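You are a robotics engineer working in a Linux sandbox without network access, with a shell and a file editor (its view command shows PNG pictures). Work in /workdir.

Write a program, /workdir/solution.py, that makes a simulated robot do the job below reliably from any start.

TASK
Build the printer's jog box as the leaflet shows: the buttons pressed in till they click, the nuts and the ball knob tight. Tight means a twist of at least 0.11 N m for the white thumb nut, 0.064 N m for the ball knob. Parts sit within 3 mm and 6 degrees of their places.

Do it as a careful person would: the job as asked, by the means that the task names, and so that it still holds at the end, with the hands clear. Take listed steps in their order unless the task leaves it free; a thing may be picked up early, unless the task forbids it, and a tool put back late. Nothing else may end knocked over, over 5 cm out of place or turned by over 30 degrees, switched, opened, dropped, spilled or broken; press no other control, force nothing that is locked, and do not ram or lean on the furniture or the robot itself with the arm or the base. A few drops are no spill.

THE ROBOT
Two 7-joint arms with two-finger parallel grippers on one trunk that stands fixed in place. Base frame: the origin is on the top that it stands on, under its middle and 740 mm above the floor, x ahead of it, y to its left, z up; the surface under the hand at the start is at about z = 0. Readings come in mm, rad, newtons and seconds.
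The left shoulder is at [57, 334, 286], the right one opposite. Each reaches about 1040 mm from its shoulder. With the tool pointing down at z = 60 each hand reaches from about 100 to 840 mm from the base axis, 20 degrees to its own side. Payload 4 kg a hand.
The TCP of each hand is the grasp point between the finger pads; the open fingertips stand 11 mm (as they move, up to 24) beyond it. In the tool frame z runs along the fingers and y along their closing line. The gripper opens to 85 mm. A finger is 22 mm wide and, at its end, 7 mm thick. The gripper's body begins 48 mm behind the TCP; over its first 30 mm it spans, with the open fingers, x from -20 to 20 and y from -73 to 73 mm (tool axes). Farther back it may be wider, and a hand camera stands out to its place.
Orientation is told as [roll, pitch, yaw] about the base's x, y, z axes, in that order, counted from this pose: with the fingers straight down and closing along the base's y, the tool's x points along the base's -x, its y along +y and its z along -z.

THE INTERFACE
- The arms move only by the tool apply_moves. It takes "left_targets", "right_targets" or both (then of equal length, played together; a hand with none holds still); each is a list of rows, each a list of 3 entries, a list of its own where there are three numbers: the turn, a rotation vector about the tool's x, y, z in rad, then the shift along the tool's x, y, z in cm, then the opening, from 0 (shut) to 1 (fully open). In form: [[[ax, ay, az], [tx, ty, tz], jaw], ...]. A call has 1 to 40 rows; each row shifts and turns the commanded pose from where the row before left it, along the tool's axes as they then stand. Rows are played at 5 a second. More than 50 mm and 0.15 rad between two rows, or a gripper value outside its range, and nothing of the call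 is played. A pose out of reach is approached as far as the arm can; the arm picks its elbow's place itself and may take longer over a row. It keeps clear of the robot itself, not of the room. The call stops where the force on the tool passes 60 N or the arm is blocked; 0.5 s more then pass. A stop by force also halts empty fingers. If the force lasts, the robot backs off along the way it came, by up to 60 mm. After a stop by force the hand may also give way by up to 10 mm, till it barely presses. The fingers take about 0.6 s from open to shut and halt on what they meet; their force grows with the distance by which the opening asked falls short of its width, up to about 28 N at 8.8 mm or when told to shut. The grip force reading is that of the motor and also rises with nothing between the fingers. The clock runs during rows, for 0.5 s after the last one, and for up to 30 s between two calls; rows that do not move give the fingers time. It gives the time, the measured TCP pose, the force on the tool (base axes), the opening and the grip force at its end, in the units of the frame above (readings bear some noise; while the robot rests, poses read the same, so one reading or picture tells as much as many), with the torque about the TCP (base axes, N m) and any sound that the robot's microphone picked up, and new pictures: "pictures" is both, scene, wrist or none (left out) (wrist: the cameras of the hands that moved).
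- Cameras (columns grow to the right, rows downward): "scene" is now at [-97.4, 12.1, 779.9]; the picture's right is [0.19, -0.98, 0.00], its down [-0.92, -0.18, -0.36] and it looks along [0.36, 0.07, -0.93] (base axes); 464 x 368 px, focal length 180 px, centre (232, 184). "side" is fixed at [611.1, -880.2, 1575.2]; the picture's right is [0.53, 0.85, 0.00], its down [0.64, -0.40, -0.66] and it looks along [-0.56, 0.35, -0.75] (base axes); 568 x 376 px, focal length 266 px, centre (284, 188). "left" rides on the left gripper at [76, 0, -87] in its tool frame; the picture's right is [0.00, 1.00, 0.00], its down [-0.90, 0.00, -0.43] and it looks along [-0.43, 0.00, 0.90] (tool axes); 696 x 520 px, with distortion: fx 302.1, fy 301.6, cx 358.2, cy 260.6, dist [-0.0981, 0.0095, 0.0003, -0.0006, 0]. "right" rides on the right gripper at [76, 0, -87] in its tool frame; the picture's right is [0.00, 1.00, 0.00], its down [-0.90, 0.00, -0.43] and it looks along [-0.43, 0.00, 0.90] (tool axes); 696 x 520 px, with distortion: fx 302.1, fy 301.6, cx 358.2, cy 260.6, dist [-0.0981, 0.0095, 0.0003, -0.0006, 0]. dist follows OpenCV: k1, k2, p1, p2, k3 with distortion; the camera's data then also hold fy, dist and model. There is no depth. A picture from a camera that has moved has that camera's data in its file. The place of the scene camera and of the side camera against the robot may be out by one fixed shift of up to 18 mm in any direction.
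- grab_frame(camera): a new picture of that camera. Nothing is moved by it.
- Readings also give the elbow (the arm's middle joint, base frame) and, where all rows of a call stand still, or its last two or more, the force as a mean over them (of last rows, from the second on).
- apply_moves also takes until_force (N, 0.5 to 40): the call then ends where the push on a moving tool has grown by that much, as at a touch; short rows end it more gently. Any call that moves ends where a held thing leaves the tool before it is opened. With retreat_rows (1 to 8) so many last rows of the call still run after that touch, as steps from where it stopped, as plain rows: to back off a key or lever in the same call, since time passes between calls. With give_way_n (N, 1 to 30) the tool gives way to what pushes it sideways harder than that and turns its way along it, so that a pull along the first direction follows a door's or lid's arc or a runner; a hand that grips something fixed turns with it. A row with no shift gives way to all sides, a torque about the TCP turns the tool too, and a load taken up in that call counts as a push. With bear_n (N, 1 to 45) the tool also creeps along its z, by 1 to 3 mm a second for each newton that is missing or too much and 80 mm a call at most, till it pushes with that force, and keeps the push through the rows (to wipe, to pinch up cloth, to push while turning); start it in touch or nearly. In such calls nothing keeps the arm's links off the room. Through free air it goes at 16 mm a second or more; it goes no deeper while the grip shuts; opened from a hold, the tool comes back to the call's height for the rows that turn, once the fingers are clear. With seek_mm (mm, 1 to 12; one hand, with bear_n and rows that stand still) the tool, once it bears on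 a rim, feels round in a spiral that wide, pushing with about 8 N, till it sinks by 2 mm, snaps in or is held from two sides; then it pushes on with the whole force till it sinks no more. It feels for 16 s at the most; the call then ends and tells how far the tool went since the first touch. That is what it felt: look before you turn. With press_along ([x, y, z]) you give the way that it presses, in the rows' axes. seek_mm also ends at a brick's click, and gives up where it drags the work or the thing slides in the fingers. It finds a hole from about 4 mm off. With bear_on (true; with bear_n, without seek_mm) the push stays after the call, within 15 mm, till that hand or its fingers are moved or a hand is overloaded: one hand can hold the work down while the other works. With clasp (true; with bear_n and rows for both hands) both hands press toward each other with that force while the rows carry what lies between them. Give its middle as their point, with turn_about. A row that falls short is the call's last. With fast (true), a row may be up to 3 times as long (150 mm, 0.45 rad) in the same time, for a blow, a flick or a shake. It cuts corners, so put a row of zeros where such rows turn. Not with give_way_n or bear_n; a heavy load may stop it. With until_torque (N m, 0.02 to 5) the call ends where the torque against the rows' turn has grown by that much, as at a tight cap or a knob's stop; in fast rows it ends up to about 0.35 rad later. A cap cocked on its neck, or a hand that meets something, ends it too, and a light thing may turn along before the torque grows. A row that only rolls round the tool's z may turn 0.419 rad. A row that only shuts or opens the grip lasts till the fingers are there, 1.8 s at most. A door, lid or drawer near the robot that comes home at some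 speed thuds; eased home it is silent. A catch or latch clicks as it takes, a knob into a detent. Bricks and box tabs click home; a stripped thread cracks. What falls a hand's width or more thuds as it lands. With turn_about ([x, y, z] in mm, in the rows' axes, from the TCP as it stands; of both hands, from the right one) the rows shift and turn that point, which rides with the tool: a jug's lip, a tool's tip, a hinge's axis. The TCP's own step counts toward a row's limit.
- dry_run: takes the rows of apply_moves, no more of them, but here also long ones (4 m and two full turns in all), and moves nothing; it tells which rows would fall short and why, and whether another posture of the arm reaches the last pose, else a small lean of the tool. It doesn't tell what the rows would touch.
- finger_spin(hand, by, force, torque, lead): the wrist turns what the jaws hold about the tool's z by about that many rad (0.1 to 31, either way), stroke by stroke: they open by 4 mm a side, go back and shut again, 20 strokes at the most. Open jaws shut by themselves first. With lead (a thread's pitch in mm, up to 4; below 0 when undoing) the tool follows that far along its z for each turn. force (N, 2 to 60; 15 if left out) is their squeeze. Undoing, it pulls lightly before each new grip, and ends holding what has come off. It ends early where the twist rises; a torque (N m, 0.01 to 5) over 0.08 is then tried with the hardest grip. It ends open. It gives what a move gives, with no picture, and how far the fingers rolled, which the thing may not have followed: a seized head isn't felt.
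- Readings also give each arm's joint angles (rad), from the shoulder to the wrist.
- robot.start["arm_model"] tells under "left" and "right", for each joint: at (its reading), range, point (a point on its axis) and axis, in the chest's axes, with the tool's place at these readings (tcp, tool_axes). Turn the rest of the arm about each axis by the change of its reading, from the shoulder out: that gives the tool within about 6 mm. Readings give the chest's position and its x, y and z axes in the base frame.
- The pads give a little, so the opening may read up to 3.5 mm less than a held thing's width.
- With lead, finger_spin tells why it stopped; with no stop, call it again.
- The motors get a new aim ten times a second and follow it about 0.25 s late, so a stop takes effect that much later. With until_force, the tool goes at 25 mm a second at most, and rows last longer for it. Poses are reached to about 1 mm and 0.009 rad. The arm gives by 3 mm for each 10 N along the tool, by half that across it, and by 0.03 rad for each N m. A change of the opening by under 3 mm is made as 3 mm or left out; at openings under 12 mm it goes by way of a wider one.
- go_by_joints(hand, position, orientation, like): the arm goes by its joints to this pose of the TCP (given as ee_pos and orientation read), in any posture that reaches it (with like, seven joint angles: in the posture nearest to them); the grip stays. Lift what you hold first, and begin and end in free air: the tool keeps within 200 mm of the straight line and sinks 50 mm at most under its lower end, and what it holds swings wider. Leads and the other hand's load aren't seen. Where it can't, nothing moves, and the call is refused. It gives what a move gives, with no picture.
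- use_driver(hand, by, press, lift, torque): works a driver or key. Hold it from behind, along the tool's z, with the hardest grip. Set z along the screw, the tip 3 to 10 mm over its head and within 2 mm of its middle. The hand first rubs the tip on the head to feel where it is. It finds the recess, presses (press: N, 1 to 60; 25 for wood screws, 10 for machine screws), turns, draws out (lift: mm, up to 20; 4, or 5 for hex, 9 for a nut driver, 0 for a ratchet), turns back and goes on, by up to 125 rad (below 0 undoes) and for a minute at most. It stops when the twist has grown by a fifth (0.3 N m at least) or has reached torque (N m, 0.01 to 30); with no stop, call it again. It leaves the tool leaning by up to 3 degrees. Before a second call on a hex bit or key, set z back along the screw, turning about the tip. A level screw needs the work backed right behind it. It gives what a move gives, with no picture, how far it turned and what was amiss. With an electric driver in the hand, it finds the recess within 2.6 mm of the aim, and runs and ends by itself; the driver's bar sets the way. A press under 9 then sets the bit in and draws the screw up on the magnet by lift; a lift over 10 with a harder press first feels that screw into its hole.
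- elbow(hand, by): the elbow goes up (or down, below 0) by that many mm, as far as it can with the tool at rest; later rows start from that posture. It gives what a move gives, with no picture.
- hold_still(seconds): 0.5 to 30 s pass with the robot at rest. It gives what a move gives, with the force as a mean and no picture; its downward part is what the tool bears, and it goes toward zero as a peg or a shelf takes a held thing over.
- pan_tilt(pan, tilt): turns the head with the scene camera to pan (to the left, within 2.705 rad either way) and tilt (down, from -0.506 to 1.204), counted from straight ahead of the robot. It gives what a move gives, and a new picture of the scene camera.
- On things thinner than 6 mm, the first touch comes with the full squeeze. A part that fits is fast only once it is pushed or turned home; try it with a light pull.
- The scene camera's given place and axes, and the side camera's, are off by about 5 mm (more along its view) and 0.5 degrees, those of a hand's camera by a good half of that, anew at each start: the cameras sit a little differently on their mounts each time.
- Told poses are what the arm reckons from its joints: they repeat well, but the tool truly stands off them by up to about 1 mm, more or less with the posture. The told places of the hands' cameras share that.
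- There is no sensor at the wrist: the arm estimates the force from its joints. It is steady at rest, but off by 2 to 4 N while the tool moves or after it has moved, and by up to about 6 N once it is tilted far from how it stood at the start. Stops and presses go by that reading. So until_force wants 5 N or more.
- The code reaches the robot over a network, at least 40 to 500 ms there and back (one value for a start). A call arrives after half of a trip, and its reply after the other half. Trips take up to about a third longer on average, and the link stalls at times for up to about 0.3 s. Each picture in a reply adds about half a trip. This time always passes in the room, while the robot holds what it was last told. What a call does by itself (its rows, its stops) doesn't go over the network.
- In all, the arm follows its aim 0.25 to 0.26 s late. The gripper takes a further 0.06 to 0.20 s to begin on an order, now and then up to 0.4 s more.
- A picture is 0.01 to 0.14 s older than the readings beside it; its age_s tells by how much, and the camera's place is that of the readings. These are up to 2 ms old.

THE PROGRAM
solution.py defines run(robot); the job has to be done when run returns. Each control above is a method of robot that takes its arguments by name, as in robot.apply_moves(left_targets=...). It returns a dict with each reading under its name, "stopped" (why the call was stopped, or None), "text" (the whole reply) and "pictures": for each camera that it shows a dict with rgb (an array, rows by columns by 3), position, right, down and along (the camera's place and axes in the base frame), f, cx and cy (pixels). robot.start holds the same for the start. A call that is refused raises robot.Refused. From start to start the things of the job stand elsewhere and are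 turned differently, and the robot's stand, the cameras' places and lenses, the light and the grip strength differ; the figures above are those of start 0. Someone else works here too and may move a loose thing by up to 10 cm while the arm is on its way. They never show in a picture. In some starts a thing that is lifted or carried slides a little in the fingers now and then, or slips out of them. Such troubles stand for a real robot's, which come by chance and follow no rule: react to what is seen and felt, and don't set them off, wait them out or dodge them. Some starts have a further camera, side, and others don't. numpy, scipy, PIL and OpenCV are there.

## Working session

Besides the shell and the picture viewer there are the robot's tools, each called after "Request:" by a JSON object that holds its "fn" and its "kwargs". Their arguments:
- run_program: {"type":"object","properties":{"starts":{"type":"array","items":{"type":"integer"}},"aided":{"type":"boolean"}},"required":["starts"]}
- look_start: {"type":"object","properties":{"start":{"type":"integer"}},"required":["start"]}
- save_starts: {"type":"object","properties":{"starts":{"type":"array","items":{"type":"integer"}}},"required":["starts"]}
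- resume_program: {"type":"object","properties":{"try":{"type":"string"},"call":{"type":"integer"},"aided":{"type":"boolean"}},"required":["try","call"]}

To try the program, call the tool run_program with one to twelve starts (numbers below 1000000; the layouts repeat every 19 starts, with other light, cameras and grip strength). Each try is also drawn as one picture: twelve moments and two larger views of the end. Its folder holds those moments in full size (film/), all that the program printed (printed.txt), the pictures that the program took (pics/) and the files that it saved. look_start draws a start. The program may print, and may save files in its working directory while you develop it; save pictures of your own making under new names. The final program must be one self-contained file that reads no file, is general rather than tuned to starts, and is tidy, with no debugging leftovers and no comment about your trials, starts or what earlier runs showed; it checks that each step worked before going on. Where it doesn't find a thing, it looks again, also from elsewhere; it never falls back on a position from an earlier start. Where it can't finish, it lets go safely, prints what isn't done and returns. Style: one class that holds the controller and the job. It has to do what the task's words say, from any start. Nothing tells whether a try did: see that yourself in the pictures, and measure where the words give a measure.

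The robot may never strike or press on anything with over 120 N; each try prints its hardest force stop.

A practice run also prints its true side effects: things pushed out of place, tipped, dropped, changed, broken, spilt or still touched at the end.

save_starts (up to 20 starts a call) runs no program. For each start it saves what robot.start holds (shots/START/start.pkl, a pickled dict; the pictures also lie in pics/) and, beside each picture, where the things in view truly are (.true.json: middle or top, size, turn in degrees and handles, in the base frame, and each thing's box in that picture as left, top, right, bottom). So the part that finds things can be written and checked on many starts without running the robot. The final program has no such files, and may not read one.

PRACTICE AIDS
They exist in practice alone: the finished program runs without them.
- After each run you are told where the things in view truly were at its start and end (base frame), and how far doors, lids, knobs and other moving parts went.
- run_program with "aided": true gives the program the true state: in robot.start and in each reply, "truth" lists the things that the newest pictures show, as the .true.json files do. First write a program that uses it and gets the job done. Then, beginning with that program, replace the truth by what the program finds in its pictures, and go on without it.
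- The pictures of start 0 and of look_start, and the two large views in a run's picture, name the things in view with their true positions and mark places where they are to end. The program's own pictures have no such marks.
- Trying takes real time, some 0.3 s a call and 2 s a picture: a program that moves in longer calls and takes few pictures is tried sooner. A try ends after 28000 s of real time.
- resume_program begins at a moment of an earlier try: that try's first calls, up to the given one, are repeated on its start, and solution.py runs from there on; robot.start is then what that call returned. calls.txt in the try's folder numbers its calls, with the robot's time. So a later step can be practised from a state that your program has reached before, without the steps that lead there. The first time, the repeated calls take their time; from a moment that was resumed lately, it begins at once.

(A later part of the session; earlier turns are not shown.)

```bash
cd /workdir; cat src/d_finding.py dev/hook.py dev/build.py
```

```text
# ---------------------------------------------------------------- finding shapes by their paints

def evidence(body, view):
    """For each paint of a body, how far each pixel speaks for it (1) or against it (-1).

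    White may be a glint on the body, unless the case is behind it.
    """
    paints, index = np.unique(body.skin.paints, return_inverse=True)
    shares = {**view.shares, 'white': view.shares['white'] * ~view.on_case, 'case': view.shares['white'] * view.on_case}
    layers = []
    for paint in paints:
        worth = {name: -0.15 for name in shares}
        worth.update({name: 0.3 for name in paints if name in worth})
        worth.update({name: -0.3 if paint == 'metal' else -1 for name in GROUNDS})
        worth.update({name: 1 for name in LOOKS_LIKE.get(paint, [paint])})
        layers.append(sum(shares[name] * np.float32(value / 255) for name, value in worth.items()))
    glint = shares['white'] * np.float32(('white' not in paints) / 255)
    return Record(view=view, layers=np.array(layers + [glint]) * view.clear, index=index)


def overlap(body, poses, proof):
    """For each pose: the area in pixels on which the picture agrees with the body, and the area in view."""
    skin, view = body.skin, proof.view
    axes, origins = poses[:, :3, :3], poses[:, :3, 3]
    sight = view.pose[:3, 3] - origins - axes @ body.middle
    eyes = unit(np.einsum('hji,hj->hi', axes, sight))
    area = np.maximum(eyes @ skin.normals.T, 0) * skin.shown[(eyes @ SIGHTS.T).argmax(1)]
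    area *= (view.focal[0] / norm(sight))[:, None] ** 2
    pixels = project(view, skin.spots @ axes.transpose(0, 2, 1) + origins[:, None])
    columns, rows = np.moveaxis(np.clip(pixels + 0.5, 0, np.array(view.clear.shape[::-1]) - 1).astype(int), -1, 0)
    mirrors = unit(unit(sight) + Z)
    shiny = np.einsum('hji,hj->hi', axes, mirrors) @ skin.normals.T > 0.9
    agreement = proof.layers[proof.index, rows, columns] + 0.8 * shiny * proof.layers[-1, rows, columns]
    return (area * agreement).sum(1), (area * view.clear[rows, columns]).sum(1)


def climb(body, poses, views, spread, rounds, batch, grounds=None):
    """Moves poses at random, and resting if there are grounds, toward a better overlap; gives the best."""
    proofs, chance = [evidence(body, view) for view in views], np.random.default_rng(0)
    scales = [norm(view.pose[:3, 3] - carry(poses[0], body.middle)) / view.focal[0] for view in views]

    def merit(trials):
        return sum(overlap(body, trials, proof)[0] * scale for proof, scale in zip(proofs, scales))

    poses = np.array(poses)
    merits = merit(poses)
    for number in range(rounds):
        best = np.argsort(-merits)[:max(6, batch >> (number + 1))]
        poses, merits, tries = poses[best], merits[best], batch // len(best)
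        steps = chance.normal(size=(len(best) * tries, 6)) * spread * 0.72 ** number
        steps *= chance.random(steps.shape) < 0.7
        trials = nudge(np.repeat(poses, tries, axis=0), steps[:, :3], steps[:, 3:], body.middle)
        if grounds:
            trials = rested(body, trials, grounds)
        found = merit(trials).reshape(len(best), tries)
        better = found.max(1) > merits
        poses[better] = trials.reshape(len(best), tries, 4, 4)[np.arange(len(best)), found.argmax(1)][better]
        merits = np.maximum(merits, found.max(1))
    return poses[merits.argmax()]


def likeness(body, pose, views):
    """How well both the paints and the edges in the views bear a pose out, from 0 to 1."""
    agreed, shown = sum(np.concatenate(overlap(body, pose[None], evidence(body, view))) for view in views)
    return max(agreed, 0) / (shown + 100) * edge_support(body, pose, views)


def patchiness(views, paint, radius, grid):
    """For each place of a grid, how well the views show a patch of a paint with this radius, in steps of the grid."""
    total, count = 0, 0.3
    for view in views:
        pixels = project(view, grid)
        seen = sample(view.clear, pixels)
        share = sample(view.shares[paint], pixels) * seen / 255
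        inner, outer, inner_seen, outer_seen = (cv2.GaussianBlur(image, (0, 0), size * radius)
                                                for image in (share, seen) for size in (0.55, 1.7))
        weight = np.maximum(2 * inner_seen - 1, 0) * unit(view.pose[:3, 3] - grid)[..., 2] ** 2
        total = total + weight * (inner / (inner_seen + 1e-3) - 1.5 * outer / (outer_seen + 1e-3))
        count = count + weight
    return total / count


def blobs(views, body, how, grounds):
    """Places over the grounds where the views show a patch like a part, best first, and how strong each is."""
    step, level = 3.0, min(body.middle[2] + 3, 25)
    grid = np.stack(np.meshgrid(np.arange(15, 720, step), np.arange(-660, 660, step), [0], indexing='ij'), -1)[:, :, 0]
    floor, tops = grounds[0][cells(grid)], cv2.dilate(grounds[1], np.ones((11, 11)))[cells(grid)]
    grids = [grid + (level + floor + np.clip(tops - floor, 0, 45) * share)[..., None] * Z for share in (0, 0.4, 1)]
    responses = np.array([np.max([worth * patchiness(views, paint, how.radius / step, grid) for paint, worth in how.paints], 0)
                          for grid in grids], np.float32)
    response, places = responses.max(0), np.choose(responses.argmax(0)[..., None], grids)
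    peaks = (response >= cv2.dilate(response, np.ones((9, 9)))) & (response > 0.04)
    return places[peaks][np.argsort(-response[peaks])], -np.sort(-response[peaks])


def views_of(place, views, most=4):
    """The nearest views that show a place and what is round it."""
    ring = place + 15 * np.array([X, Y, -X, -Y])
    showing = [view for view in views if sample(view.clear, project(view, ring)).min() > 0.5]
    return sorted(showing, key=lambda view: norm(view.pose[:3, 3] - place))[:most]


def centred(body, axes, places):
    """Poses of a body, turned so, with its middle at these places."""
    return frame(places - axes @ body.middle, axes)


def hover(body, poses, ground):
    """How far a body in these poses is clear of the ground."""
    spots = carry(poses, body.skin.spots)
    return (spots[..., 2] - ground[cells(spots)]).min(-1)


def dropped(body, poses, ground):
    return nudge(poses, -hover(body, poses, ground)[..., None] * Z)


def rested(body, poses, grounds):
    """The poses raised out of the floor, or lowered on to the highest that may bear them."""
    floor, tops = (hover(body, poses, ground) for ground in grounds)
    return nudge(poses, np.clip(0, -floor, -tops)[..., None] * Z)


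def find_flat(body, views, height, xs, ys, yaws=(0,)):
    """Pose of a large thing that stands level at a known height."""
    guesses = [frame((x, y, height), turn(yaw * Z)) for x in xs for y in ys for yaw in yaws]
    pose = climb(body, guesses, views, [15, 15, 0, 0, 0, 0.1], rounds=8, batch=96)
    return refine(body, pose, views, [8, 8, 0, 0, 0, 0.04], (10, 6, 4, 3))


def recognise(body, place, axes, views, grounds, give):
    """Pose of a small part that rests near a place with about one of these sets of axes; its tilt may give so much."""
    low = dropped(body, centred(body, axes, place), grounds[0])
    play = -hover(body, low, grounds[1])
    guesses = np.concatenate([low] + [nudge(low, np.outer(np.minimum(play, most), Z))[play > least]
                                      for least, most in ((3, 8), (14, 50))])
    pose = climb(body, guesses, views, [5, 5, 4, give, give, 0.2], rounds=7, batch=48, grounds=grounds)
    return refine(body, pose, views, [2, 2, min(1 + play.mean() / 6, 3), give, give, 0.15], (5, 4, 3, 2, 2))


def tipped(angles, yaws=YAWS, spins=(0,)):
    """Axes that are turned about their own z, then tipped toward each yaw."""
    return Rotation.from_euler('ZYZ', list(itertools.product(yaws, angles, spins))).as_matrix()


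def study(body, how, place, grounds, views):
    """Pose and likeness of a small part in close views; it is taken for upright unless they speak against it."""
    ways = [(tipped([0]), 0, 1.15)]
    if how.lying:
        spins, sides = (YAWS, YAWS[::3]) if how.length else ((0,), (0,))
        for yaws in YAWS.reshape(6, 2):
            ways += [(tipped([0.2, 0.45, 0.75], yaws, spins), 0.12, 1), (tipped([how.lying], yaws, sides), 0.01, 1)]
        ways += [(tipped([np.pi]), 0.1 * bool(how.length), 0.9)]
        ways += [(tipped([angle], spins=spins), 0.15, 0.9) for angle in (1.1, 1.35, 1.8, 2.2, 2.7)]

    def rated(pose, trust):
        return likeness(body, pose, views) * trust * (norm((rested(body, pose, grounds) - pose)[:3, 3]) < 3.5), pose, trust

    found = [rated(recognise(body, place, axes, views, grounds, give), trust) for axes, give, trust in ways]
    score, pose, trust = max(found, key=lambda entry: entry[0])
    if how.length and tilt(pose) > 0 and 0.08 < score < 0.45:
        for jolt in np.random.default_rng(0).normal(size=(24, 6)) * [3, 3, 3, 0.15, 0.15, 0.15]:
            trial = refine(body, nudge(pose, jolt[:3], jolt[3:], body.middle), views, [4, 4, 4, 0.2, 0.2, 0.2], (12, 8, 5, 3, 2))
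            score, pose, trust = max((score, pose, trust), rated(trial, trust), key=lambda entry: entry[0])
    if 0 < tilt(pose) < 0.09 and how.lying:
        pose = refine(body, nudge(pose, spin=swing(pose[:3, 2], Z), pivot=body.middle), views, [2, 2, 1, 0, 0, 0.1])
    return pose, score


# ================================================================ DEV HOOKS
import pickle, time, traceback, base64, zlib, os
NAMES={'ball knob':'ball','battery block':'battery','black push button':'black button','dust collar':'collar','green push button':'green button','jog box case':'case','joystick unit':'joystick','radio module':'radio','stop button':'stop button','white push button':'white button','white thumb nut':'nut','yellow push button':'yellow button','button panel':'panel','jog box leaflet':'leaflet','jog box parts board':'board'}
LOG=open('log.txt','w')
def r1(a,n=1): return np.round(np.asarray(a,float),n).tolist()
def slim(t):
    return t and {k:v for k,v in vars(t).items() if k not in('body','views')}
class Dev(JogBoxBuilder):
    def __init__(s,robot):
        s.n=OPTS.get('n0',0); s.truth={}; s.depth=0; s.t0=time.time(); s.last_truth=[]
        super().__init__(robot)
    def say(s,*a):
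        print('%4d %6.1f %4.0f %s '%(s.n,s.readings['t'],time.time()-s.t0,s.hand[0])+' '*s.depth+' '.join(str(x) for x in a),file=LOG,flush=True)
    def state(s):
        return dict(hand=s.hand,opening=dict(s.opening),mounts=dict(s.mounts),gains=dict(s.gains),blanks=list(s.blanks),n=s.n,
            board=slim(s.board),leaflet=slim(s.leaflet),case=slim(s.case),loose=[slim(t) for t in s.loose],fitted=[slim(t) for t in s.fitted],
            held=next((i for i,t in enumerate(s.loose) if t is s.held),None),readings={k:v for k,v in s.readings.items() if k not in('pictures','arm_model')})
    def restore(s,d):
        mk=lambda t:t and Record(body=s.shapes[t['kind']],**t)
        for k in('hand','opening','mounts','gains','blanks','n'): setattr(s,k,d[k])
        for k in('board','leaflet','case'): setattr(s,k,mk(d[k]))
        s.loose=[mk(t) for t in d['loose']]; s.fitted=[mk(t) for t in d['fitted']]; s.held=None if d['held'] is None else s.loose[d['held']]
        s.readings=d['readings']
    def call(s,control,**k):
        s.n+=1
        r=super().call(control,**k)
        if r.get('truth'): s.last_truth=r['truth']
        if control=='dry_run' and 'short' in r['text']: s.say('DRY',r['text'][:200].replace('\n',' | '))
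        if control=='finger_spin': s.say('spin',{a:b for a,b in r.items() if not a.startswith(('left','right','chest','head','text','pictures','truth'))},'M',r[s.hand+'_moment'],r[s.hand+'_ee_pos'],r[s.hand+'_orientation'])
        if control=='apply_moves':
            o={a:b for a,b in k.items() if 'targets' not in a}
            ex=[l for l in r['text'].split('\n') if l.startswith(('heard','the '))]
            if o or r['stopped'] or ex or OPTS.get('verbose'): s.say('mv',len(k[s.hand+'_targets']),o,r[s.hand+'_ee_pos'],r[s.hand+'_orientation'],'F',r[s.hand+'_ft_force'],'w',r[s.hand+'_grip_width'],(r['stopped'] or '')[:75],*ex)
        return r
    def look(s):
        v=super().look(); v.n=s.n
        pickle.dump(dict(n=s.n,hand=v.hand,tool=v.tool,width=v.width,truth=s.last_truth,state=s.state()),open('v%04d.pkl'%s.n,'wb'))
        return v
    def true(s,t,pose=None):
        pose=t.pose if pose is None else pose
        c=carry(pose,(t.body.corners.min(0)+t.body.corners.max(0))/2); me='%s %s tilt %.0f yaw %.1f low %.1f'%(t.kind,r1(c),np.degrees(tilt(pose)),np.degrees(heading(pose[:3,0])),carry(pose,t.body.corners)[:,2].min())
        T=[x for x in s.last_truth if NAMES.get(x['name'])==t.kind]
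        if not T: return me
        x=min(T,key=lambda x:norm(c[:2]-x['centre'][:2]))
        return me+' | TRUE d%s tilt %s yaw %s z%s'%(r1(c-x['centre']),x.get('tilt'),x['yaw']+90,x['foot_top_z'])
    def settle(s,goal,points=np.zeros((1,3))):
        n=s.n; super().settle(goal,points); s.say('settle',s.n-n,r1(carry(s.tool(),points)-carry(goal,points),2))
    def take_stock(s):
        super().take_stock()
        for h in SIDES: s.say('mount',h,r1(s.mounts[h][:3],2),r1(s.mounts[h][3:]*1e3))
    def list_parts(s,views):
        super().list_parts(views)
        for t in s.things(): s.say(' list',s.true(t))
    def examine(s,part):
        ok=super().examine(part); s.say('examined',ok,s.true(part),'like %.2f'%likeness(part.body,part.pose,part.views) if hasattr(part,'views') else ''); return ok
    def grasp(s,part,faces,grip):
        s.say('grasp lean %.0f'%np.degrees(lean(part.pose@grip)),'rel %.0f'%np.degrees(lean(grip)),'w',faces.width,'open',s.opening[s.hand],'q',s.readings[s.hand+'_joint angles'],'pred %.2f'%posture(s.hand,s.tool())[0])
        try: super().grasp(part,faces,grip)
        finally: s.say('grasped',s.true(part),'w',s.width())
    def sight_part(s,view,*a):
        g=invert(s.held.grip); super().sight_part(view,*a)
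        s.say('held',s.true(s.held,s.held_pose()),'slid',r1((invert(s.held.grip)-g)[:3,3],2),r1(turn_between(g,invert(s.held.grip))*1e3,0),'like %.2f'%likeness(s.held.body,s.held_pose(),[changed(view,blockers=[])]))
    def sight_case(s,view,slack):
        c0=s.case.pose; c=super().sight_case(view,slack); b,seat=s.landmark()
        if c is None: s.say('case LOST',s.true(s.case))
        else: s.say('case',r1(c[:3,3],2),'moved',r1((c-c0)[:2,3],2),s.true(s.case).split('yaw',1)[1],'sup %.2f'%edge_support(b,c@seat,[view]))
        return c
    def sight_shaft(s,view,case):
        r=super().sight_shaft(view,case); s.say('shaft',r1(r,2)); return r
    def enter(s,part,seat,case):
        s.pecks=0; s.aim=(part,seat)
        try: ok=super().enter(part,seat,case)
        finally: s.aim=None
        s.say('ENTER',part.kind,ok,'pecks',s.pecks); return ok
    def lower(s,*a,**k):
        r=super().lower(*a,**k)
        if getattr(s,'aim',None):
            s.pecks+=1; d=invert(s.case.pose@s.aim[1])@s.held_pose(); e=s.tool()[:3,:3].T@(s.held_pose()-s.case.pose@s.aim[1])[:3,3]
            s.say('peck',s.pecks,'tool xy',r1(e[:2],2),'yaw',r1(heading(d[:3,0])*1e3,0),'over entry',r1(d[2,3]+s.aim[1][2,3]-KINDS[s.aim[0].kind].entry))
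        return r
    def press(s,part,force):
        r=super().press(part,force); s.say('press',part.kind,r1(r[0]),r[1]); return r
    def screw(s,part):
        super().screw(part)
    def do_step(s,kind,x,y):
        pickle.dump(s.state(),open('step%02d.pkl'%len(s.fitted),'wb'))
        s.say('==== STEP',len(s.fitted),kind)
        super().do_step(kind,x,y)
    def let_go(s):
        t=traceback.format_exc().strip(); s.say('SETBACK',t.split('\n')[-1] if 'RuntimeError:' in t else t); super().let_go()
    def probe(s,part,way):
        how=KINDS[part.kind]; s.opening[s.hand]=how.width+10; G=plain_grips(how); tools=part.pose@G
        i=s.travel_to_best(nudge(tools,45*Z),crowding(tools,hand_probes(how.width+10),relief(s.things(but=part))))
        case=s.sight_case(s.look(),3); T0=[(t['name'][:9],t['yaw']) for t in s.last_truth if NAMES.get(t['name']) in(part.kind,'panel')]
        s.settle(case@part.seat@G[i]); s.set_opening(0); z=[0,0,0]; out=[]; y0=s.tool()
        for k in range(30):
            s.readings=s.call('apply_moves',**{s.hand+'_targets':[[[0,0,way*(0.02 if k<15 else 0.06)*(k>0)],z,0],[z,z,0],[z,z,0]]})
            out.append('%d:%d'%(-1e3*turn_between(y0,s.tool())[2],1e3*s.readings[s.hand+'_moment'][2]))
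        s.set_opening(how.width+10); s.back_off(45); s.look()
        s.say('PROBE',part.kind,way,*out,T0,[(t['name'][:9],t['yaw']) for t in s.last_truth if NAMES.get(t['name']) in(part.kind,'panel')])
    def drag(s,part):
        s.say('DRAG',s.true(part)); super().drag(part)
    def salvage(s,*a):
        s.say('salvage?'); super().salvage(*a)
    def drop_test(s,step,rng,box):
        """fetch a part and let it fall over the case"""
        for _ in range(3):
            try:
                part=s.fetch(*step); how=KINDS[part.kind]
                spot=s.case.pose[:3,3]+[*box,SHAFT_TOP+12+rng.uniform(-25,0)*(len(s.fitted)<3)]
                poses=frame(spot,turn(rng.normal(size=3)*[.15,.15,0])@turn(np.outer(rng.uniform(0,7)+YAWS,Z)))
                s.travel_to_best(poses@part.grip); part.pose=dropped(part.body,s.held_pose(),s.grounds()[0]); s.held=None
                s.set_opening(s.width()+20); s.say('DROPPED',part.kind,'at',r1(box)); s.mishaps=[]; return
            except SETBACKS: s.let_go()
    def stand_up(s,part):
        s.say('stand_up',part.kind); super().stand_up(part)

def run(robot):
    d=Dev(robot)
    try:
        if 'state' in OPTS: d.restore(min(pickle.loads(zlib.decompress(base64.b64decode(OPTS['state']))),key=lambda b:abs(b['readings']['t']-robot.start['t'])))
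        else: d.take_stock()
        if OPTS.get('mode')=='tidy':
            for part in list(d.loose):
                try:
                    if d.examine(part) and part.kind!='panel' and (tilt(part.pose)>1e-3 or min(norm((part.pose[:3,3]-shoulder(h))[:2]) for h in SIDES)<150):
                        d.stand_up(part); d.examine(part)
                except RuntimeError as e: print(part.kind,e); d.let_go()
        elif OPTS.get('mode')=='drop':
            rng=np.random.default_rng(int(abs(robot.start['left_ee_pos'][0]*10+d.case.pose[1,3])))
            for step,count in zip(STEPS[len(d.fitted):],eval(str(OPTS['drops']))):
                for k in range(count): d.drop_test(step,rng,rng.uniform(-1,1,2)*[48,92] if k<count-1 else np.array(step[1:])+rng.uniform(-1,1,2)*[35,12])
                d.do_step(*step)
        else:
            home=d.case.pose
            for step in STEPS[len(d.fitted):OPTS.get('until',99)]: d.do_step(*step)
            if len(d.fitted)==len(STEPS):
                d.say('put_back',r1(home[:2,3]),r1(d.case.pose[:2,3])); d.put_back(home); d.look_round(d.case,1); d.say('final',d.true(d.case))
                if OPTS.get('probe'):
                    for part,way in zip([p for p in d.fitted if KINDS[p.kind].torque],(-1,1,-1)): d.probe(part,way)
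        d.park()
    except Exception:
        d.say(traceback.format_exc()); print(traceback.format_exc()[-600:])
    d.say('END')
"""build.py final | build.py key=value ... (dev build); state=path embeds a step state"""
import sys,glob,base64,zlib,pickle
src=''.join(open(f).read() for f in sorted(glob.glob('/workdir/src/[a-z]_*.py')))
if sys.argv[1:]!=['final']:
    O={}
    for a in sys.argv[1:]:
        k,v=a.split('=')
        if k=='state':
            b=[pickle.load(open(f,'rb')) for f in v.split(',')]; print('resume at call',[d['n'] for d in b])
            for d in b: d['readings']={k:x for k,x in d['readings'].items() if k not in('truth','text')}
            v=base64.b64encode(zlib.compress(pickle.dumps(b))).decode()
        elif v.lstrip('-').isdigit(): v=int(v)
        O[k]=v
    src+='\nOPTS=%r\n'%O+open('/workdir/dev/hook.py').read()
compile(src,'solution.py','exec'); open('/workdir/solution.py','w').write(src); print(len(src.splitlines()),'lines')
```

```bash
cd /workdir; cat src/b_parts.py src/e_planning.py
```

```text
# ---------------------------------------------------------------- the kit
# Each thing's origin is the middle of its underside. The case and the panel are long along y.

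BOARD_TOP, REST_TOP = 8.0, 20.0
CASE_FLOOR, RIB_TOP, CASE_RIM, PANEL_TOP, STUD_TOP, SHAFT_TOP = 4.0, 12.0, 46.0, 51.0, 57.0, 82.0
BAYS = {'radio': (-64, 24, 13), 'battery': (-8, 23, 17), 'joystick': (60, 21, 21)}
STUDS = [(51, -96), (-51, 96)]
HOLES = [('white button', -34, 0), ('green button', -34, -41), ('yellow button', -34, -82),
         ('black button', 14, -41), ('black button', 14, -82), ('stop button', 14, 2)]


def case_solids():
    solids = [block(64, 109, 0, CASE_FLOOR - 0.1, 'white', drawn=False)]
    for side in (-1, 1):
        solids += [pillow(1.51, 104, 0, CASE_RIM, 1.5, 'white', (side * 63.5, 0, 0)),
                   pillow(59, 1.51, 0, CASE_RIM, 1.5, 'white', (0, side * 108.5, 0))]
        for y, half_x, half_y in BAYS.values():
            solids.append(block(half_x + 3.7, 1.5, CASE_FLOOR, RIB_TOP, 'white', (0, y + side * (half_y + 2.2), 0)))
            solids += [block(1.5, (half_y - 8.3) / 2, CASE_FLOOR, RIB_TOP, 'white',
                             (side * (half_x + 2.2), y + end * (half_y + 9.7) / 2, 0)) for end in (-1, 1)]
    solids += [lathe([(8, CASE_FLOOR), (8, CASE_RIM)], 'white', (x, y, 0), 20) for x, y in STUDS]
    return solids + stud_solids()


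def stud_solids():
    return [lathe([(3, CASE_RIM), (3, STUD_TOP - 1), (2, STUD_TOP)], 'metal', (x, y, 0), 12) for x, y in STUDS]


def panel_shape():
    holes = [(x, y, 12.3) for _, x, y in HOLES] + [(x, y, 3.3) for x, y in STUDS] + [(0, BAYS['joystick'][0], 10)]
    return shape([block(65, 110, 0, 5, 'blue'), pillow(7.3, 29, 2, 24.6, 2, 'blue', (55.6, 0, 0))],
                 [mark(circle(radius, 5), (x, y, 0)) for x, y, radius in holes])


def joystick_shape():
    tabs = [block(2 + 5 * abs(y), 2 + 5 * abs(x), 27, 28.3, 'cyan', (18.5 * x, 18.5 * y, 0))
            for x, y in ((1, 0), (-1, 0), (0, 1), (0, -1))]
    return shape([pillow(21, 21, 0, 28, 1.5, 'black'), lathe([(16, 28), (16, 34)], 'black'),
                  lathe([(4.5, 34), (4.5, 72)], 'metal', count=16),
                  lathe([(3, 72), (3, 78)], 'metal', count=16)] + tabs)


def battery_shape():
    return shape([pillow(22.9, 8.3, 0, 17, 5, 'teal', (0, side * 8.5, 0)) for side in (-1, 1)]
                 + [block(8, 17, -0.05, 17.05, 'white', drawn=False)])


def radio_shape():
    return shape([block(23.8, 12.8, 0, 9, 'black'), block(23.83, 12.83, 8, 9.05, 'red', drawn=False),
                  block(10, 8, 9, 13, 'metal')]
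                 + [lathe([(2.9, 9), (2.9, 14.5)], 'blue', (side * 17, 0, 0), 12) for side in (-1, 1)])


def nut_shape():
    return shape([lathe([(7, 0), (10.5, 2.6)], 'white'), lathe([(11.6, 2.6), (11.6, 13.6)], 'white'),
                  loft([circle(6, 13), circle(6, 14.2)], 'brass', drawn=False)],
                 [mark(circle(6, 14.2)), mark(circle(3.3, 13.6)), mark(circle(3.3, 0), facing=-Z)])


def ball_shape():
    return shape([lathe([(16.8 * np.cos(a), 14.5 + 16.8 * np.sin(a)) for a in np.linspace(-1.04, 1.45, 16)], 'orange')])


def collar_shape():
    return shape([lathe([(16, 0), (16, 8), (8, 12)], 'black')], [mark(circle(5, 12))])


def button_shape(paint):
    return shape([lathe([(11.6, 0), (11.6, 18.5)], paint), lathe([(14, 18.5), (14, 23.3)], paint),
                  lathe([(10, 23.3), (10, 27), (5, 28.5)], paint)])


def stop_shape():
    return shape([lathe([(11.6, 0), (11.6, 29)], 'black'), lathe([(14, 18.5), (14, 23.3)], 'yellow'),
                  lathe([(15.4, 29), (15.4, 37.5), (8, 40.5)], 'red')])


def board_shape():
    """The parts board, with the two rests for the panel and its peg."""
    rests = [block(47, 4, BOARD_TOP, REST_TOP, 'white', (67, y, 0), drawn=False) for y in (175, 325)]
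    peg = loft([circle(4, BOARD_TOP, 8), circle(4, REST_TOP, 8)], 'white', (43, -320, 0), drawn=False)
    return shape([block(145, 370, 0, BOARD_TOP, 'board'), peg] + rests, spots=1500)


def leaflet_shape():
    """The easel: a sheet that leans back from its foot, which is the origin."""
    rings = [oblong(half, 210, z) + (185 - half) * X for half, z in ((92.5, 0), (0.5, 265))]
    return shape([loft(rings, 'print')], spots=1500)


def clutter_shape():
    """The bench's far corners, as seen from the board: other things are kept there."""
    return shape([block(half_x, half_y, 0, height, 'print', (410 - half_x, side * (880 - half_y), 0), drawn=False)
                  for half_x, half_y, height in ((118, 145, 140), (62, 210, 95)) for side in (-1, 1)], spots=50)


def kit_shapes():
    shapes = {'board': board_shape(), 'leaflet': leaflet_shape(), 'clutter': clutter_shape(),
              'case': shape(case_solids(), spots=1200), 'panel': panel_shape(), 'joystick': joystick_shape(),
              'battery': battery_shape(), 'radio': radio_shape(), 'nut': nut_shape(), 'ball': ball_shape(),
              'collar': collar_shape(), 'stop button': stop_shape()}
    shapes.update({paint + ' button': button_shape(paint) for paint in ('white', 'green', 'yellow', 'black')})
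    return shapes


# ---------------------------------------------------------------- the hand

OPEN, PALM = 85.0, 48.0
EYE = np.array([76.0, 0, -87])


def fingertip(width):
    """How far the fingertips stand beyond the TCP at an opening."""
    return np.interp(width, [12, 25, 40, 55, 70, 85], [24.3, 24, 22.4, 20, 15.9, 10.8])


def finger_solids(width):
    tip, gap = fingertip(width), width / 2
    sections = [(19.5, 6, 64 + width / 16, -80), (19.5, gap + 1, gap + 32, tip - 58), (15, gap + 1, gap + 30, tip - 46),
                (11, gap, gap + 14, tip - 36), (11, gap, gap + 7, tip)]
    solids = [block(37, 43, -140, -64, 'black')]
    for side in (-1, 1):
        rings = [oblong(half, (outer - inner) / 2, z) + side * (outer + inner) / 2 * Y
                 for half, inner, outer, z in sections]
        solids += [loft(pair, 'black') for pair in zip(rings, rings[1:])]
    return solids


def hand_probes(*widths):
    """Points all over the hand at these openings, in the tool frame, with a margin round its bulk."""
    bulk = [block(64, 50, -176, -66, 'black', (41, 0, 0)), block(20, 46, -116, -74, 'black', (-40, 0, 0)),
            lathe([(52, -360), (52, -140)], 'white', count=12)]
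    fingers = [finger_solids(width) for width in widths]
    return np.concatenate([scatter(bulk, 700)[0]] + [scatter(solids, 700)[0] for solids in fingers]
                          + [solid.corners for solid in sum(fingers, bulk)])


# ---------------------------------------------------------------- reach and room

SIDES = {'left': 1, 'right': -1}
DOWN = np.diag([-1.0, 1.0, -1.0])
UPPER_ARM, FOREARM, WRIST = 421.0, 314.0, 310.0
CELL, MAP_CORNER, MAP_SIZE = 2.0, np.array([-300, -900]), np.array([650, 900])
COLUMNS = [(60, 330, 50), (60, -330, 50), (0, 0, 42), (-50, 0, 30)]


def shoulder(hand):
    return np.array([60.0, 330 * SIDES[hand], 286])


def downward(yaw, pitch=0.0):
    """Tool axes with the fingers down; a positive pitch raises the camera."""
    return turn(np.multiply.outer(yaw, Z)) @ turn(np.multiply.outer(pitch, Y)) @ DOWN


def lean(tools):
    return np.pi - tilt(tools)


def posture(hand, tools):
    """With the elbow up and a little out: the angle of the last joint, and a cost that soars near the arm's limits."""
    x, y, z = np.moveaxis(tools[..., :3, :3], -1, 0)
    span = tools[..., :3, 3] - WRIST * z - shoulder(hand)
    length, way = norm(span)[..., None], unit(span)
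    along = np.minimum((length ** 2 + UPPER_ARM ** 2 - FOREARM ** 2) / (2 * length), UPPER_ARM)
    forearm = unit(span - way * along - unit(Z - way * way[..., 2:]) * np.sqrt(UPPER_ARM ** 2 - along ** 2))
    hinge, level = np.cross(forearm, z), unit(np.cross(Z, way))
    hinge = hinge * np.sign((hinge * level).sum(-1, keepdims=True)) + 0.3 * level
    roll = wrap(SIDES[hand] * np.arctan2(-(hinge * x).sum(-1), -(hinge * y).sum(-1)) - 0.4)
    bend = np.arccos(np.clip((forearm * z).sum(-1), -1, 1))
    excess = np.array([(285 - length[..., 0]) / 15, (length[..., 0] - 650) / 25, (230 - norm(span[..., :2])) / 20,
                       -span[..., 0] / 40, (bend - 1.7) / 0.12, (abs(roll) - 2.2) / 0.35])
    strain = (np.maximum(excess, 0) ** 2).sum(0)
    return roll, np.where(strain < 6, strain, np.inf)


def cells(points):
    index = np.clip(np.round((points[..., :2] - MAP_CORNER) / CELL).astype(int), 0, MAP_SIZE - 1)
    return index[..., 0], index[..., 1]


def relief(things):
    """Map of the greatest height of the things at each place."""
    heights = np.zeros(MAP_SIZE, np.float32)
    for thing in things:
        rows, columns = (np.arange(index.min(), index.max() + 1)
                         for index in cells(carry(thing.pose, thing.body.corners)))
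        grid = np.stack(np.meshgrid(rows, columns, [0], indexing='ij'), -1).reshape(-1, 3)
        starts = carry(invert(thing.pose), grid * CELL + [*MAP_CORNER, 0])
        enter, leave = ray_depths(thing.body.solids, starts, thing.pose[2:3, :3])
        np.maximum.at(heights, (grid[:, 0], grid[:, 1]), np.where(enter < leave, leave, 0).max(0))
    return heights


def widened(heights, margin, columns=COLUMNS):
    """The map with everything grown sideways, and with the robot's own columns in it."""
    size = 2 * int(margin / CELL) + 1
    heights = cv2.dilate(heights, np.ones((size, size), np.uint8))
    for x, y, radius in columns:
        row, column = cells(np.array([x, y]))
        cv2.circle(heights, (int(column), int(row)), int((radius + margin) / CELL), 800, -1)
    return heights


def clearance(free):
    """Map of how far it is to the nearest place that is not free."""
    return CELL * cv2.distanceTransform(free.astype(np.uint8), cv2.DIST_L2, 3)


def gaps(tools, probes, *maps):
    """For each map and tool pose, how high the lowest probe stands over it."""
    found = []
    for first in range(0, len(tools), 200):
        points = carry(tools[first:first + 200], probes)
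        index = cells(points)
        found.append([(points[..., 2] - heights[index]).min(1) for heights in maps])
    return np.concatenate(found, axis=1)


def crowding(tools, probes, heights):
    """A cost that grows as the hand comes near things."""
    short = gaps(tools, probes, *(widened(heights, margin) for margin in (2, 6, 14))) < 0.5
    return np.where(short[0], np.inf, 2.0 * short[1] + 0.5 * short[2])


def drawn_out(pose):
    """The pose moved from beside the arms' feet toward the open middle of the table."""
    way = ([380, 0, 0] - pose[:3, 3]) * [1, 1, 0]
    return nudge(pose, unit(way) * np.clip(300 - pose[0, 3], 0, norm(way)))


def sweep(hand, stops, roll):
    """Poses by way of these stops that keep the wrist off the shoulder and the last joint in range."""
    start, goal = stops[:2]
    share = np.linspace(0, 1, 60)[:, None]
    leans = [swing(-Z, pose[:3, 2]) for pose in (start, goal)]
    yaws = [heading(turn(-leaning) @ -pose[:3, 0]) for leaning, pose in zip(leans, (start, goal))]
    leanings = turn(leans[0] + share * (leans[1] - leans[0]))
    places = start[:3, 3] + share * (goal - start)[:3, 3]
    out = (places + WRIST * leanings[..., 2] - shoulder(hand)) * [1, 1, 0]
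    least = np.linspace(*np.minimum(norm(out[[0, -1]]), 300), len(share))
    places += unit(out) * np.maximum(least - norm(out), 0)[:, None]

    def path(laps):
        spins = yaws[0] + share[:, 0] * (wrap(yaws[1] - yaws[0]) + 2 * np.pi * laps)
        return frame(places, leanings @ downward(spins))

    def last_roll(tools):
        return np.unwrap(np.r_[roll, posture(hand, tools)[0]])[-1]

    best = min(map(path, (0, -1, 1)), key=lambda tools: abs(last_roll(tools)))
    return np.r_[best, sweep(hand, stops[1:], last_roll(best))] if len(stops) > 2 else best


def resemblance(tools, other):
    """For each tool pose: 1 where it is the other one, falling to 0 at some distance."""
    return np.maximum(1 - norm((tools - other) * [1, 1, 1, 1 / 300]).max(1) / 0.5, 0)


def candidates(tools, costs, most, groups=0):
    """Indices of tool poses, cheapest first; those of a group that are much like an earlier one are put off."""
    groups = np.broadcast_to(groups, len(tools))
    for _ in range(most):
        if not np.isfinite(costs).any():
            return
        index = costs.argmin()
        yield index
        costs = costs + 3 * resemblance(tools, tools[index]) * (groups == groups[index])
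        costs[index] = np.inf


def paced(path, stride, eased=True):
    """A pose for each row along a path, with a gentle start and end."""
    path = np.asarray(path)
    axes = Rotation.from_matrix(path[:, :3, :3])
    effort = np.maximum(norm(np.diff(path[:, :3, 3], axis=0)) / stride, (axes[1:] * axes[:-1].inv()).magnitude() / 0.14)
    clock = np.r_[0, np.cumsum(effort + 1e-6)]
    beats = np.ones(int(np.ceil(clock[-1])))
    if eased and clock[-1] > 0.3:
        beats = np.r_[0.4, beats[1:], 0.45, 0.15]
    times = np.minimum(np.cumsum(beats) / beats.sum(), 1) * clock[-1]
    places = np.stack([np.interp(times, clock, column) for column in path[:, :3, 3].T], -1)
    return list(frame(places, Slerp(clock, axes)(times).as_matrix()))


# ---------------------------------------------------------------- holding and fitting the parts

def pinch(width, middle, patch, axes=np.eye(3), spins=(0, np.pi)):
    """Two faces of a part, width apart, that the pads can meet round this middle, and their half sizes.

    In the pinch's own frame the fingers close along y, or along y turned about z by one of the spins.
    """
    return Record(width=width, pose=frame(middle, axes), patch=np.array(patch), spins=spins)


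def endwise(width, height, patch):
    return pinch(width, height * Z, patch, turn(np.pi / 2 * Z))


def flatwise(width, patch):
    return pinch(width, width / 2 * Z, patch, turn(np.pi / 2 * X))


def handling(paint, radius, width, tips, band, entry, home, top, others=(), length=0, spins=24, at=(0, 0), force=8,
             torque=None, lying=np.pi / 2):
    """How a kind of part is found, held and fitted.

    It shows as a patch of this paint and radius. The pads meet it, width apart, over this band of
    height and this length to either side, the fingertips standing tips over its underside; the
    other pinches only serve to move it about. In the case's frame it can catch at the height entry
    and ends at the height home; top is its own height where it is pressed.
    """
    spins = np.arange(spins) * 2 * np.pi / spins + (np.pi / 2 if at[0] else 0)
    paints = [(paint, 1)] + [('black', 0.7)] * (paint == 'red')
    pinches = [pinch(width, (*at, np.mean(band)), (length, np.ptp(band) / 2), spins=spins), *others]
    return Record(**locals())


KINDS = {
    'joystick': handling('black', 24, 42, 17, (0, 28), RIB_TOP, CASE_FLOOR, 78, length=15, spins=4),
    'radio': handling('red', 16, 26, 4.5, (0, 9), RIB_TOP, CASE_FLOOR, 13,
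                      [endwise(47.6, 4.5, (9, 4.5)), flatwise(13.5, (8, 6))], length=16, spins=2),
    'battery': handling('teal', 20, 34, 5.5, (5, 12), RIB_TOP, CASE_FLOOR, 17,
                        [endwise(45.8, 8.5, (10, 3.5)), flatwise(17, (14, 10))], length=14, spins=2),
    'panel': handling('blue', 80, 14.6, 8, (5, 25), STUD_TOP, CASE_RIM, 24.6, length=20, spins=2, at=(55.6, 0)),
    'nut': handling('white', 12, 23.4, 3, (3, 13.6), STUD_TOP, PANEL_TOP, 14, [flatwise(14, (4, 4))], torque=0.155),
    'stop button': handling('red', 15, 30.8, 16, (29, 37.5), PANEL_TOP, 32.7, 40.5, [flatwise(40.5, (4, 4))],
                            force=30, lying=1.45),
    'collar': handling('black', 14, 32, 2, (0, 8), 76, PANEL_TOP, 12, [flatwise(12, (5, 5))]),
    'ball': handling('orange', 16, 33.6, 6, (12, 17), SHAFT_TOP, 76, 31.2, torque=0.09, lying=None),
    **{paint + ' button': handling(paint, 14, 28, 11.5, (18.5, 23.3), PANEL_TOP, 32.7, 28.6, [flatwise(28.5, (4, 4))],
                                   force=30, lying=1.46) for paint in ('white', 'green', 'yellow', 'black')}}
STEPS = ([(kind, 0, y) for kind, (y, _, _) in BAYS.items()] + [('panel', 0, 0)] + [('nut', x, y) for x, y in STUDS]
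         + HOLES + [(kind, 0, BAYS['joystick'][0]) for kind in ('collar', 'ball')])


def plain_grips(how):
    """Tool poses in a part's own frame, straight from above."""
    return frame((*how.at, how.tips + fingertip(how.width)), downward(how.spins))


def squared(faces, grip):
    """The grip once the part has turned to lie flat on the pads."""
    local = invert(faces.pose) @ grip
    return faces.pose @ frame(axes=turn(swing(local[:3, 1], local[:3, 1] * [1, 1, 0]))) @ local


def leaning_grips(faces):
    """Tool poses in a part's own frame that pinch these faces, from all sides, and a cost for each.

    It is least where the pads meet the part squarely and well inside their rim.
    """
    flat = faces.patch[0] > 5
    spin, pitch, skew, aside, depth = np.array(list(itertools.product(
        faces.spins, np.radians(np.arange(-180, 180, 10)), (0, -0.25, 0.25)[:1 + 2 * flat],
        (0, -6, 6, -12, 12)[:3 + 2 * flat], np.arange(-4, 15, 2)))).T
    tip = fingertip(faces.width)
    grips = frame(axes=downward(0, pitch)) @ frame(np.c_[aside, 0 * aside, depth - tip])
    spots = np.array(list(itertools.product(np.linspace(-1, 1, 7), [0], np.linspace(-1, 1, 5))))
    x, _, z = np.moveaxis(carry(invert(grips), spots * np.insert(faces.patch, 1, 0)), -1, 0)
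    hold = np.minimum(11 - abs(x), tip - z).max(1)
    grips = faces.pose @ frame(axes=turn(np.outer(spin, Z)) @ turn(np.outer(skew, X))) @ grips
    return grips[hold > 3], (0.5 * np.maximum(8 - hold, 0) + 24 * abs(skew) + 0.05 * abs(aside))[hold > 3]


def turning_grips(faces, pose, axes):
    """Grips by which a part can be taken as it lies and set down with these axes, and a cost for each."""
    grips, costs = leaning_grips(faces)
    starts, ends = pose @ grips, frame(axes=axes) @ grips
    usable = np.all([(lean(tools) < np.where(tools[:, 2, 0] > 0, 1.1, 0.8)) & (abs(tools[:, 2, 1]) < 0.5)
                     for tools in (starts, ends)], 0)
    return grips[usable], (costs + 2 * lean(ends) ** 2 + 6 * abs(starts[:, 2, 1]))[usable]


def touches(spots):
    """Tool poses in which the lowest edge of the shut fingers rests on one of these spots."""
    leans = [(0, 0), (0.5, 0), (-0.5, 0), (1, 0), (1, np.pi / 2), (1, -np.pi / 2)]
    axes = np.concatenate([downward(YAWS, pitch) @ turn(spin * Z) for pitch, spin in leans])
    tools = frame(axes=axes) @ frame(np.sign(axes[:, 2].round(3)) * [10, 6, fingertip(0)])
    return (frame(spots[:, None]) @ tools).reshape(-1, 4, 4)


def sightings(place, distance):
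    """Tool poses whose camera has a place in the part of its picture that the fingers leave free."""
    yaw, pitch, ray, scale = np.array(list(itertools.product(
        np.arange(16) * np.pi / 8, (0, -0.4, 0.4), range(5), (1, 1.35)))).T
    rays = unit(np.array([[-0.2, 0.62, 1], [-0.2, -0.62, 1], [-0.5, 0, 1], [0.1, 0.3, 1], [0.1, -0.3, 1]]))
    offsets = EYE + rays[ray.astype(int)] * (distance * scale)[:, None]
    return frame(place, downward(yaw, pitch)) @ frame(-offsets)
```

```bash
cd /workdir; ls runs | tail -8; cat dev/lg.sh dev/sm.sh; grep -n "no way" runs/018_start56/log.txt | head; cat dev/g8.py | head -40
```

```text
017_start54
017_start56
018_start0
018_start39
018_start42
018_start5
018_start56
018_start8
#!/bin/bash
# lg.sh run from to : compact log
awk -v a=${2:-0} -v b=${3:-99999} '$1+0>=a && $1+0<=b' /workdir/runs/$1/log.txt | grep -v " list " | sed -E "s/^ *([0-9]+) +[0-9.]+ +[0-9]+ /\1 /; s/stopped in row ([0-9]+) \((left|right) hand\): the force on the tool changed.*[a-z] ?(heard.*)?$/STOP\1 \3/; s/\{'until_force': ([0-9]+)\}/uf\1/; s/, /,/g; s/ low [0-9.-]+//; s/ q \[[^]]*\] pred.*//" | cut -c1-${W:-170}
#!/bin/bash
# summary of runs: sm.sh 013
for r in /workdir/runs/$1*; do echo "## $(basename $r) $(tail -1 $r/log.txt | awk '{print "calls",$1,"t",$2,"real",$3,$5}')"
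echo "  pecks: $(grep ENTER $r/log.txt | sed -E 's/.*ENTER (...)[a-z ]* (T|F)[a-z]* pecks /\1:\2/' | sed 's/:T/:/' | paste -sd' ')"
echo "  press: $(grep ' press ' $r/log.txt | sed -E 's/.* press (...)[a-z ]* ([-0-9.]+) (T|F).*/\1\2\3/' | paste -sd' ')"
echo "  stand_up: $(grep -E "^ *[0-9]+ .* stand_up [a-z]" $r/log.txt | sed -E 's/^ *([0-9]+) .*stand_up /\1:/' | paste -sd,)"
grep -E "^ *[0-9]+ .*(SETBACK|LOST|Error|examined False|put_back|final|DRAG)" $r/log.txt | sed -E "s/^ *([0-9]+) +[0-9.]+ +[0-9]+ /  \1 /; s/RuntimeError: //; s/, /,/g" | cut -c1-150 | head -${N:-12}; done
1087:2582 5579.6 8910 l SETBACK RuntimeError: there is no way for the arm
1160:2795 6178.0 9992 l SETBACK RuntimeError: there is no way for the arm
"""offline take_stock on recorded views"""
from replay import *
def stock(run):
    ns=numbers(run)[:16]
    class Fake(JogBoxBuilder):
        def travel(s,goal,beyond=()): return True
        def park(s): pass
        def look(s):
            n=ns.pop(0); v=view(run,n,s.mounts[s.hand]); assert v.hand==s.hand; s.T+=v.truth; return v
    R=Record(start=rec(run,ns[0])['state']['readings']); J=Fake(R); J.T=[]; t0=time.time(); J.take_stock()
    out=[f'{run} {time.time()-t0:.0f}s {len(J.loose)} loose']
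    for t in [t for t in J.things() if t.kind!='clutter']:
        c=carry(t.pose,t.body.middle); T=[x for x in J.T if N.get(x['name'])==t.kind]
        x=min(T,key=lambda x:norm(c[:2]-x['centre'][:2])); d=c-x['centre']
        if norm(d[:2])>4: out.append(f"   {t.kind} {np.round(d,1)} tilt {np.degrees(tilt(t.pose)):.0f}/{x['tilt']}")
    return '\n'.join(out)
from multiprocessing import Pool
for o in Pool(2).map(stock,sys.argv[1:]): print(o)
```

```bash
cd /workdir; W=190 dev/lg.sh 018_start56 2555 2590; echo; W=190 dev/lg.sh 018_start56 2770 2800
```

```text
2575 l examined True joystick [8.3,-16.2,38.6] tilt 180 yaw 179.9 | TRUE d[-235.7,-21.2,-14.4] tilt 70 yaw -9.0 z[13.0,93.0] like 0.29
2575 l stand_up joystick
2575 l DRAG joystick [8.3,-16.2,38.6] tilt 180 yaw 179.9 | TRUE d[-235.7,-21.2,-14.4] tilt 70 yaw -9.0 z[13.0,93.0]
2577 l mv 5 uf20 [50.0,-141.8,152.0] [-0.002,-0.004,-0.005] F [-1.7,0.6,0.6] w 0.0 
2580 l mv 5 uf20 [379.4,251.2,281.0] [0.0,0.001,-3.14] F [-1.8,2.4,0.1] w 0.0 
2582 l SETBACK RuntimeError: there is no way for the arm
2584 l salvage?

2788 l examined True joystick [8.1,-16.1,38.7] tilt 180 yaw 0.1 | TRUE d[-235.9,-21.1,-14.3] tilt 70 yaw -9.0 z[13.0,93.0] like 0.27
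2788 l stand_up joystick
2788 l DRAG joystick [8.1,-16.1,38.7] tilt 180 yaw 0.1 | TRUE d[-235.9,-21.1,-14.3] tilt 70 yaw -9.0 z[13.0,93.0]
2790 l mv 5 uf20 [44.3,-175.0,190.3] [-0.005,0.004,0.002] F [-2.8,0.2,-0.1] w 0.0 
2793 l mv 5 uf20 [379.9,249.5,282.2] [-0.004,-0.001,-3.14] F [-0.7,0.8,0.7] w 0.0 
2795 l SETBACK RuntimeError: there is no way for the arm
2797 l salvage?
```

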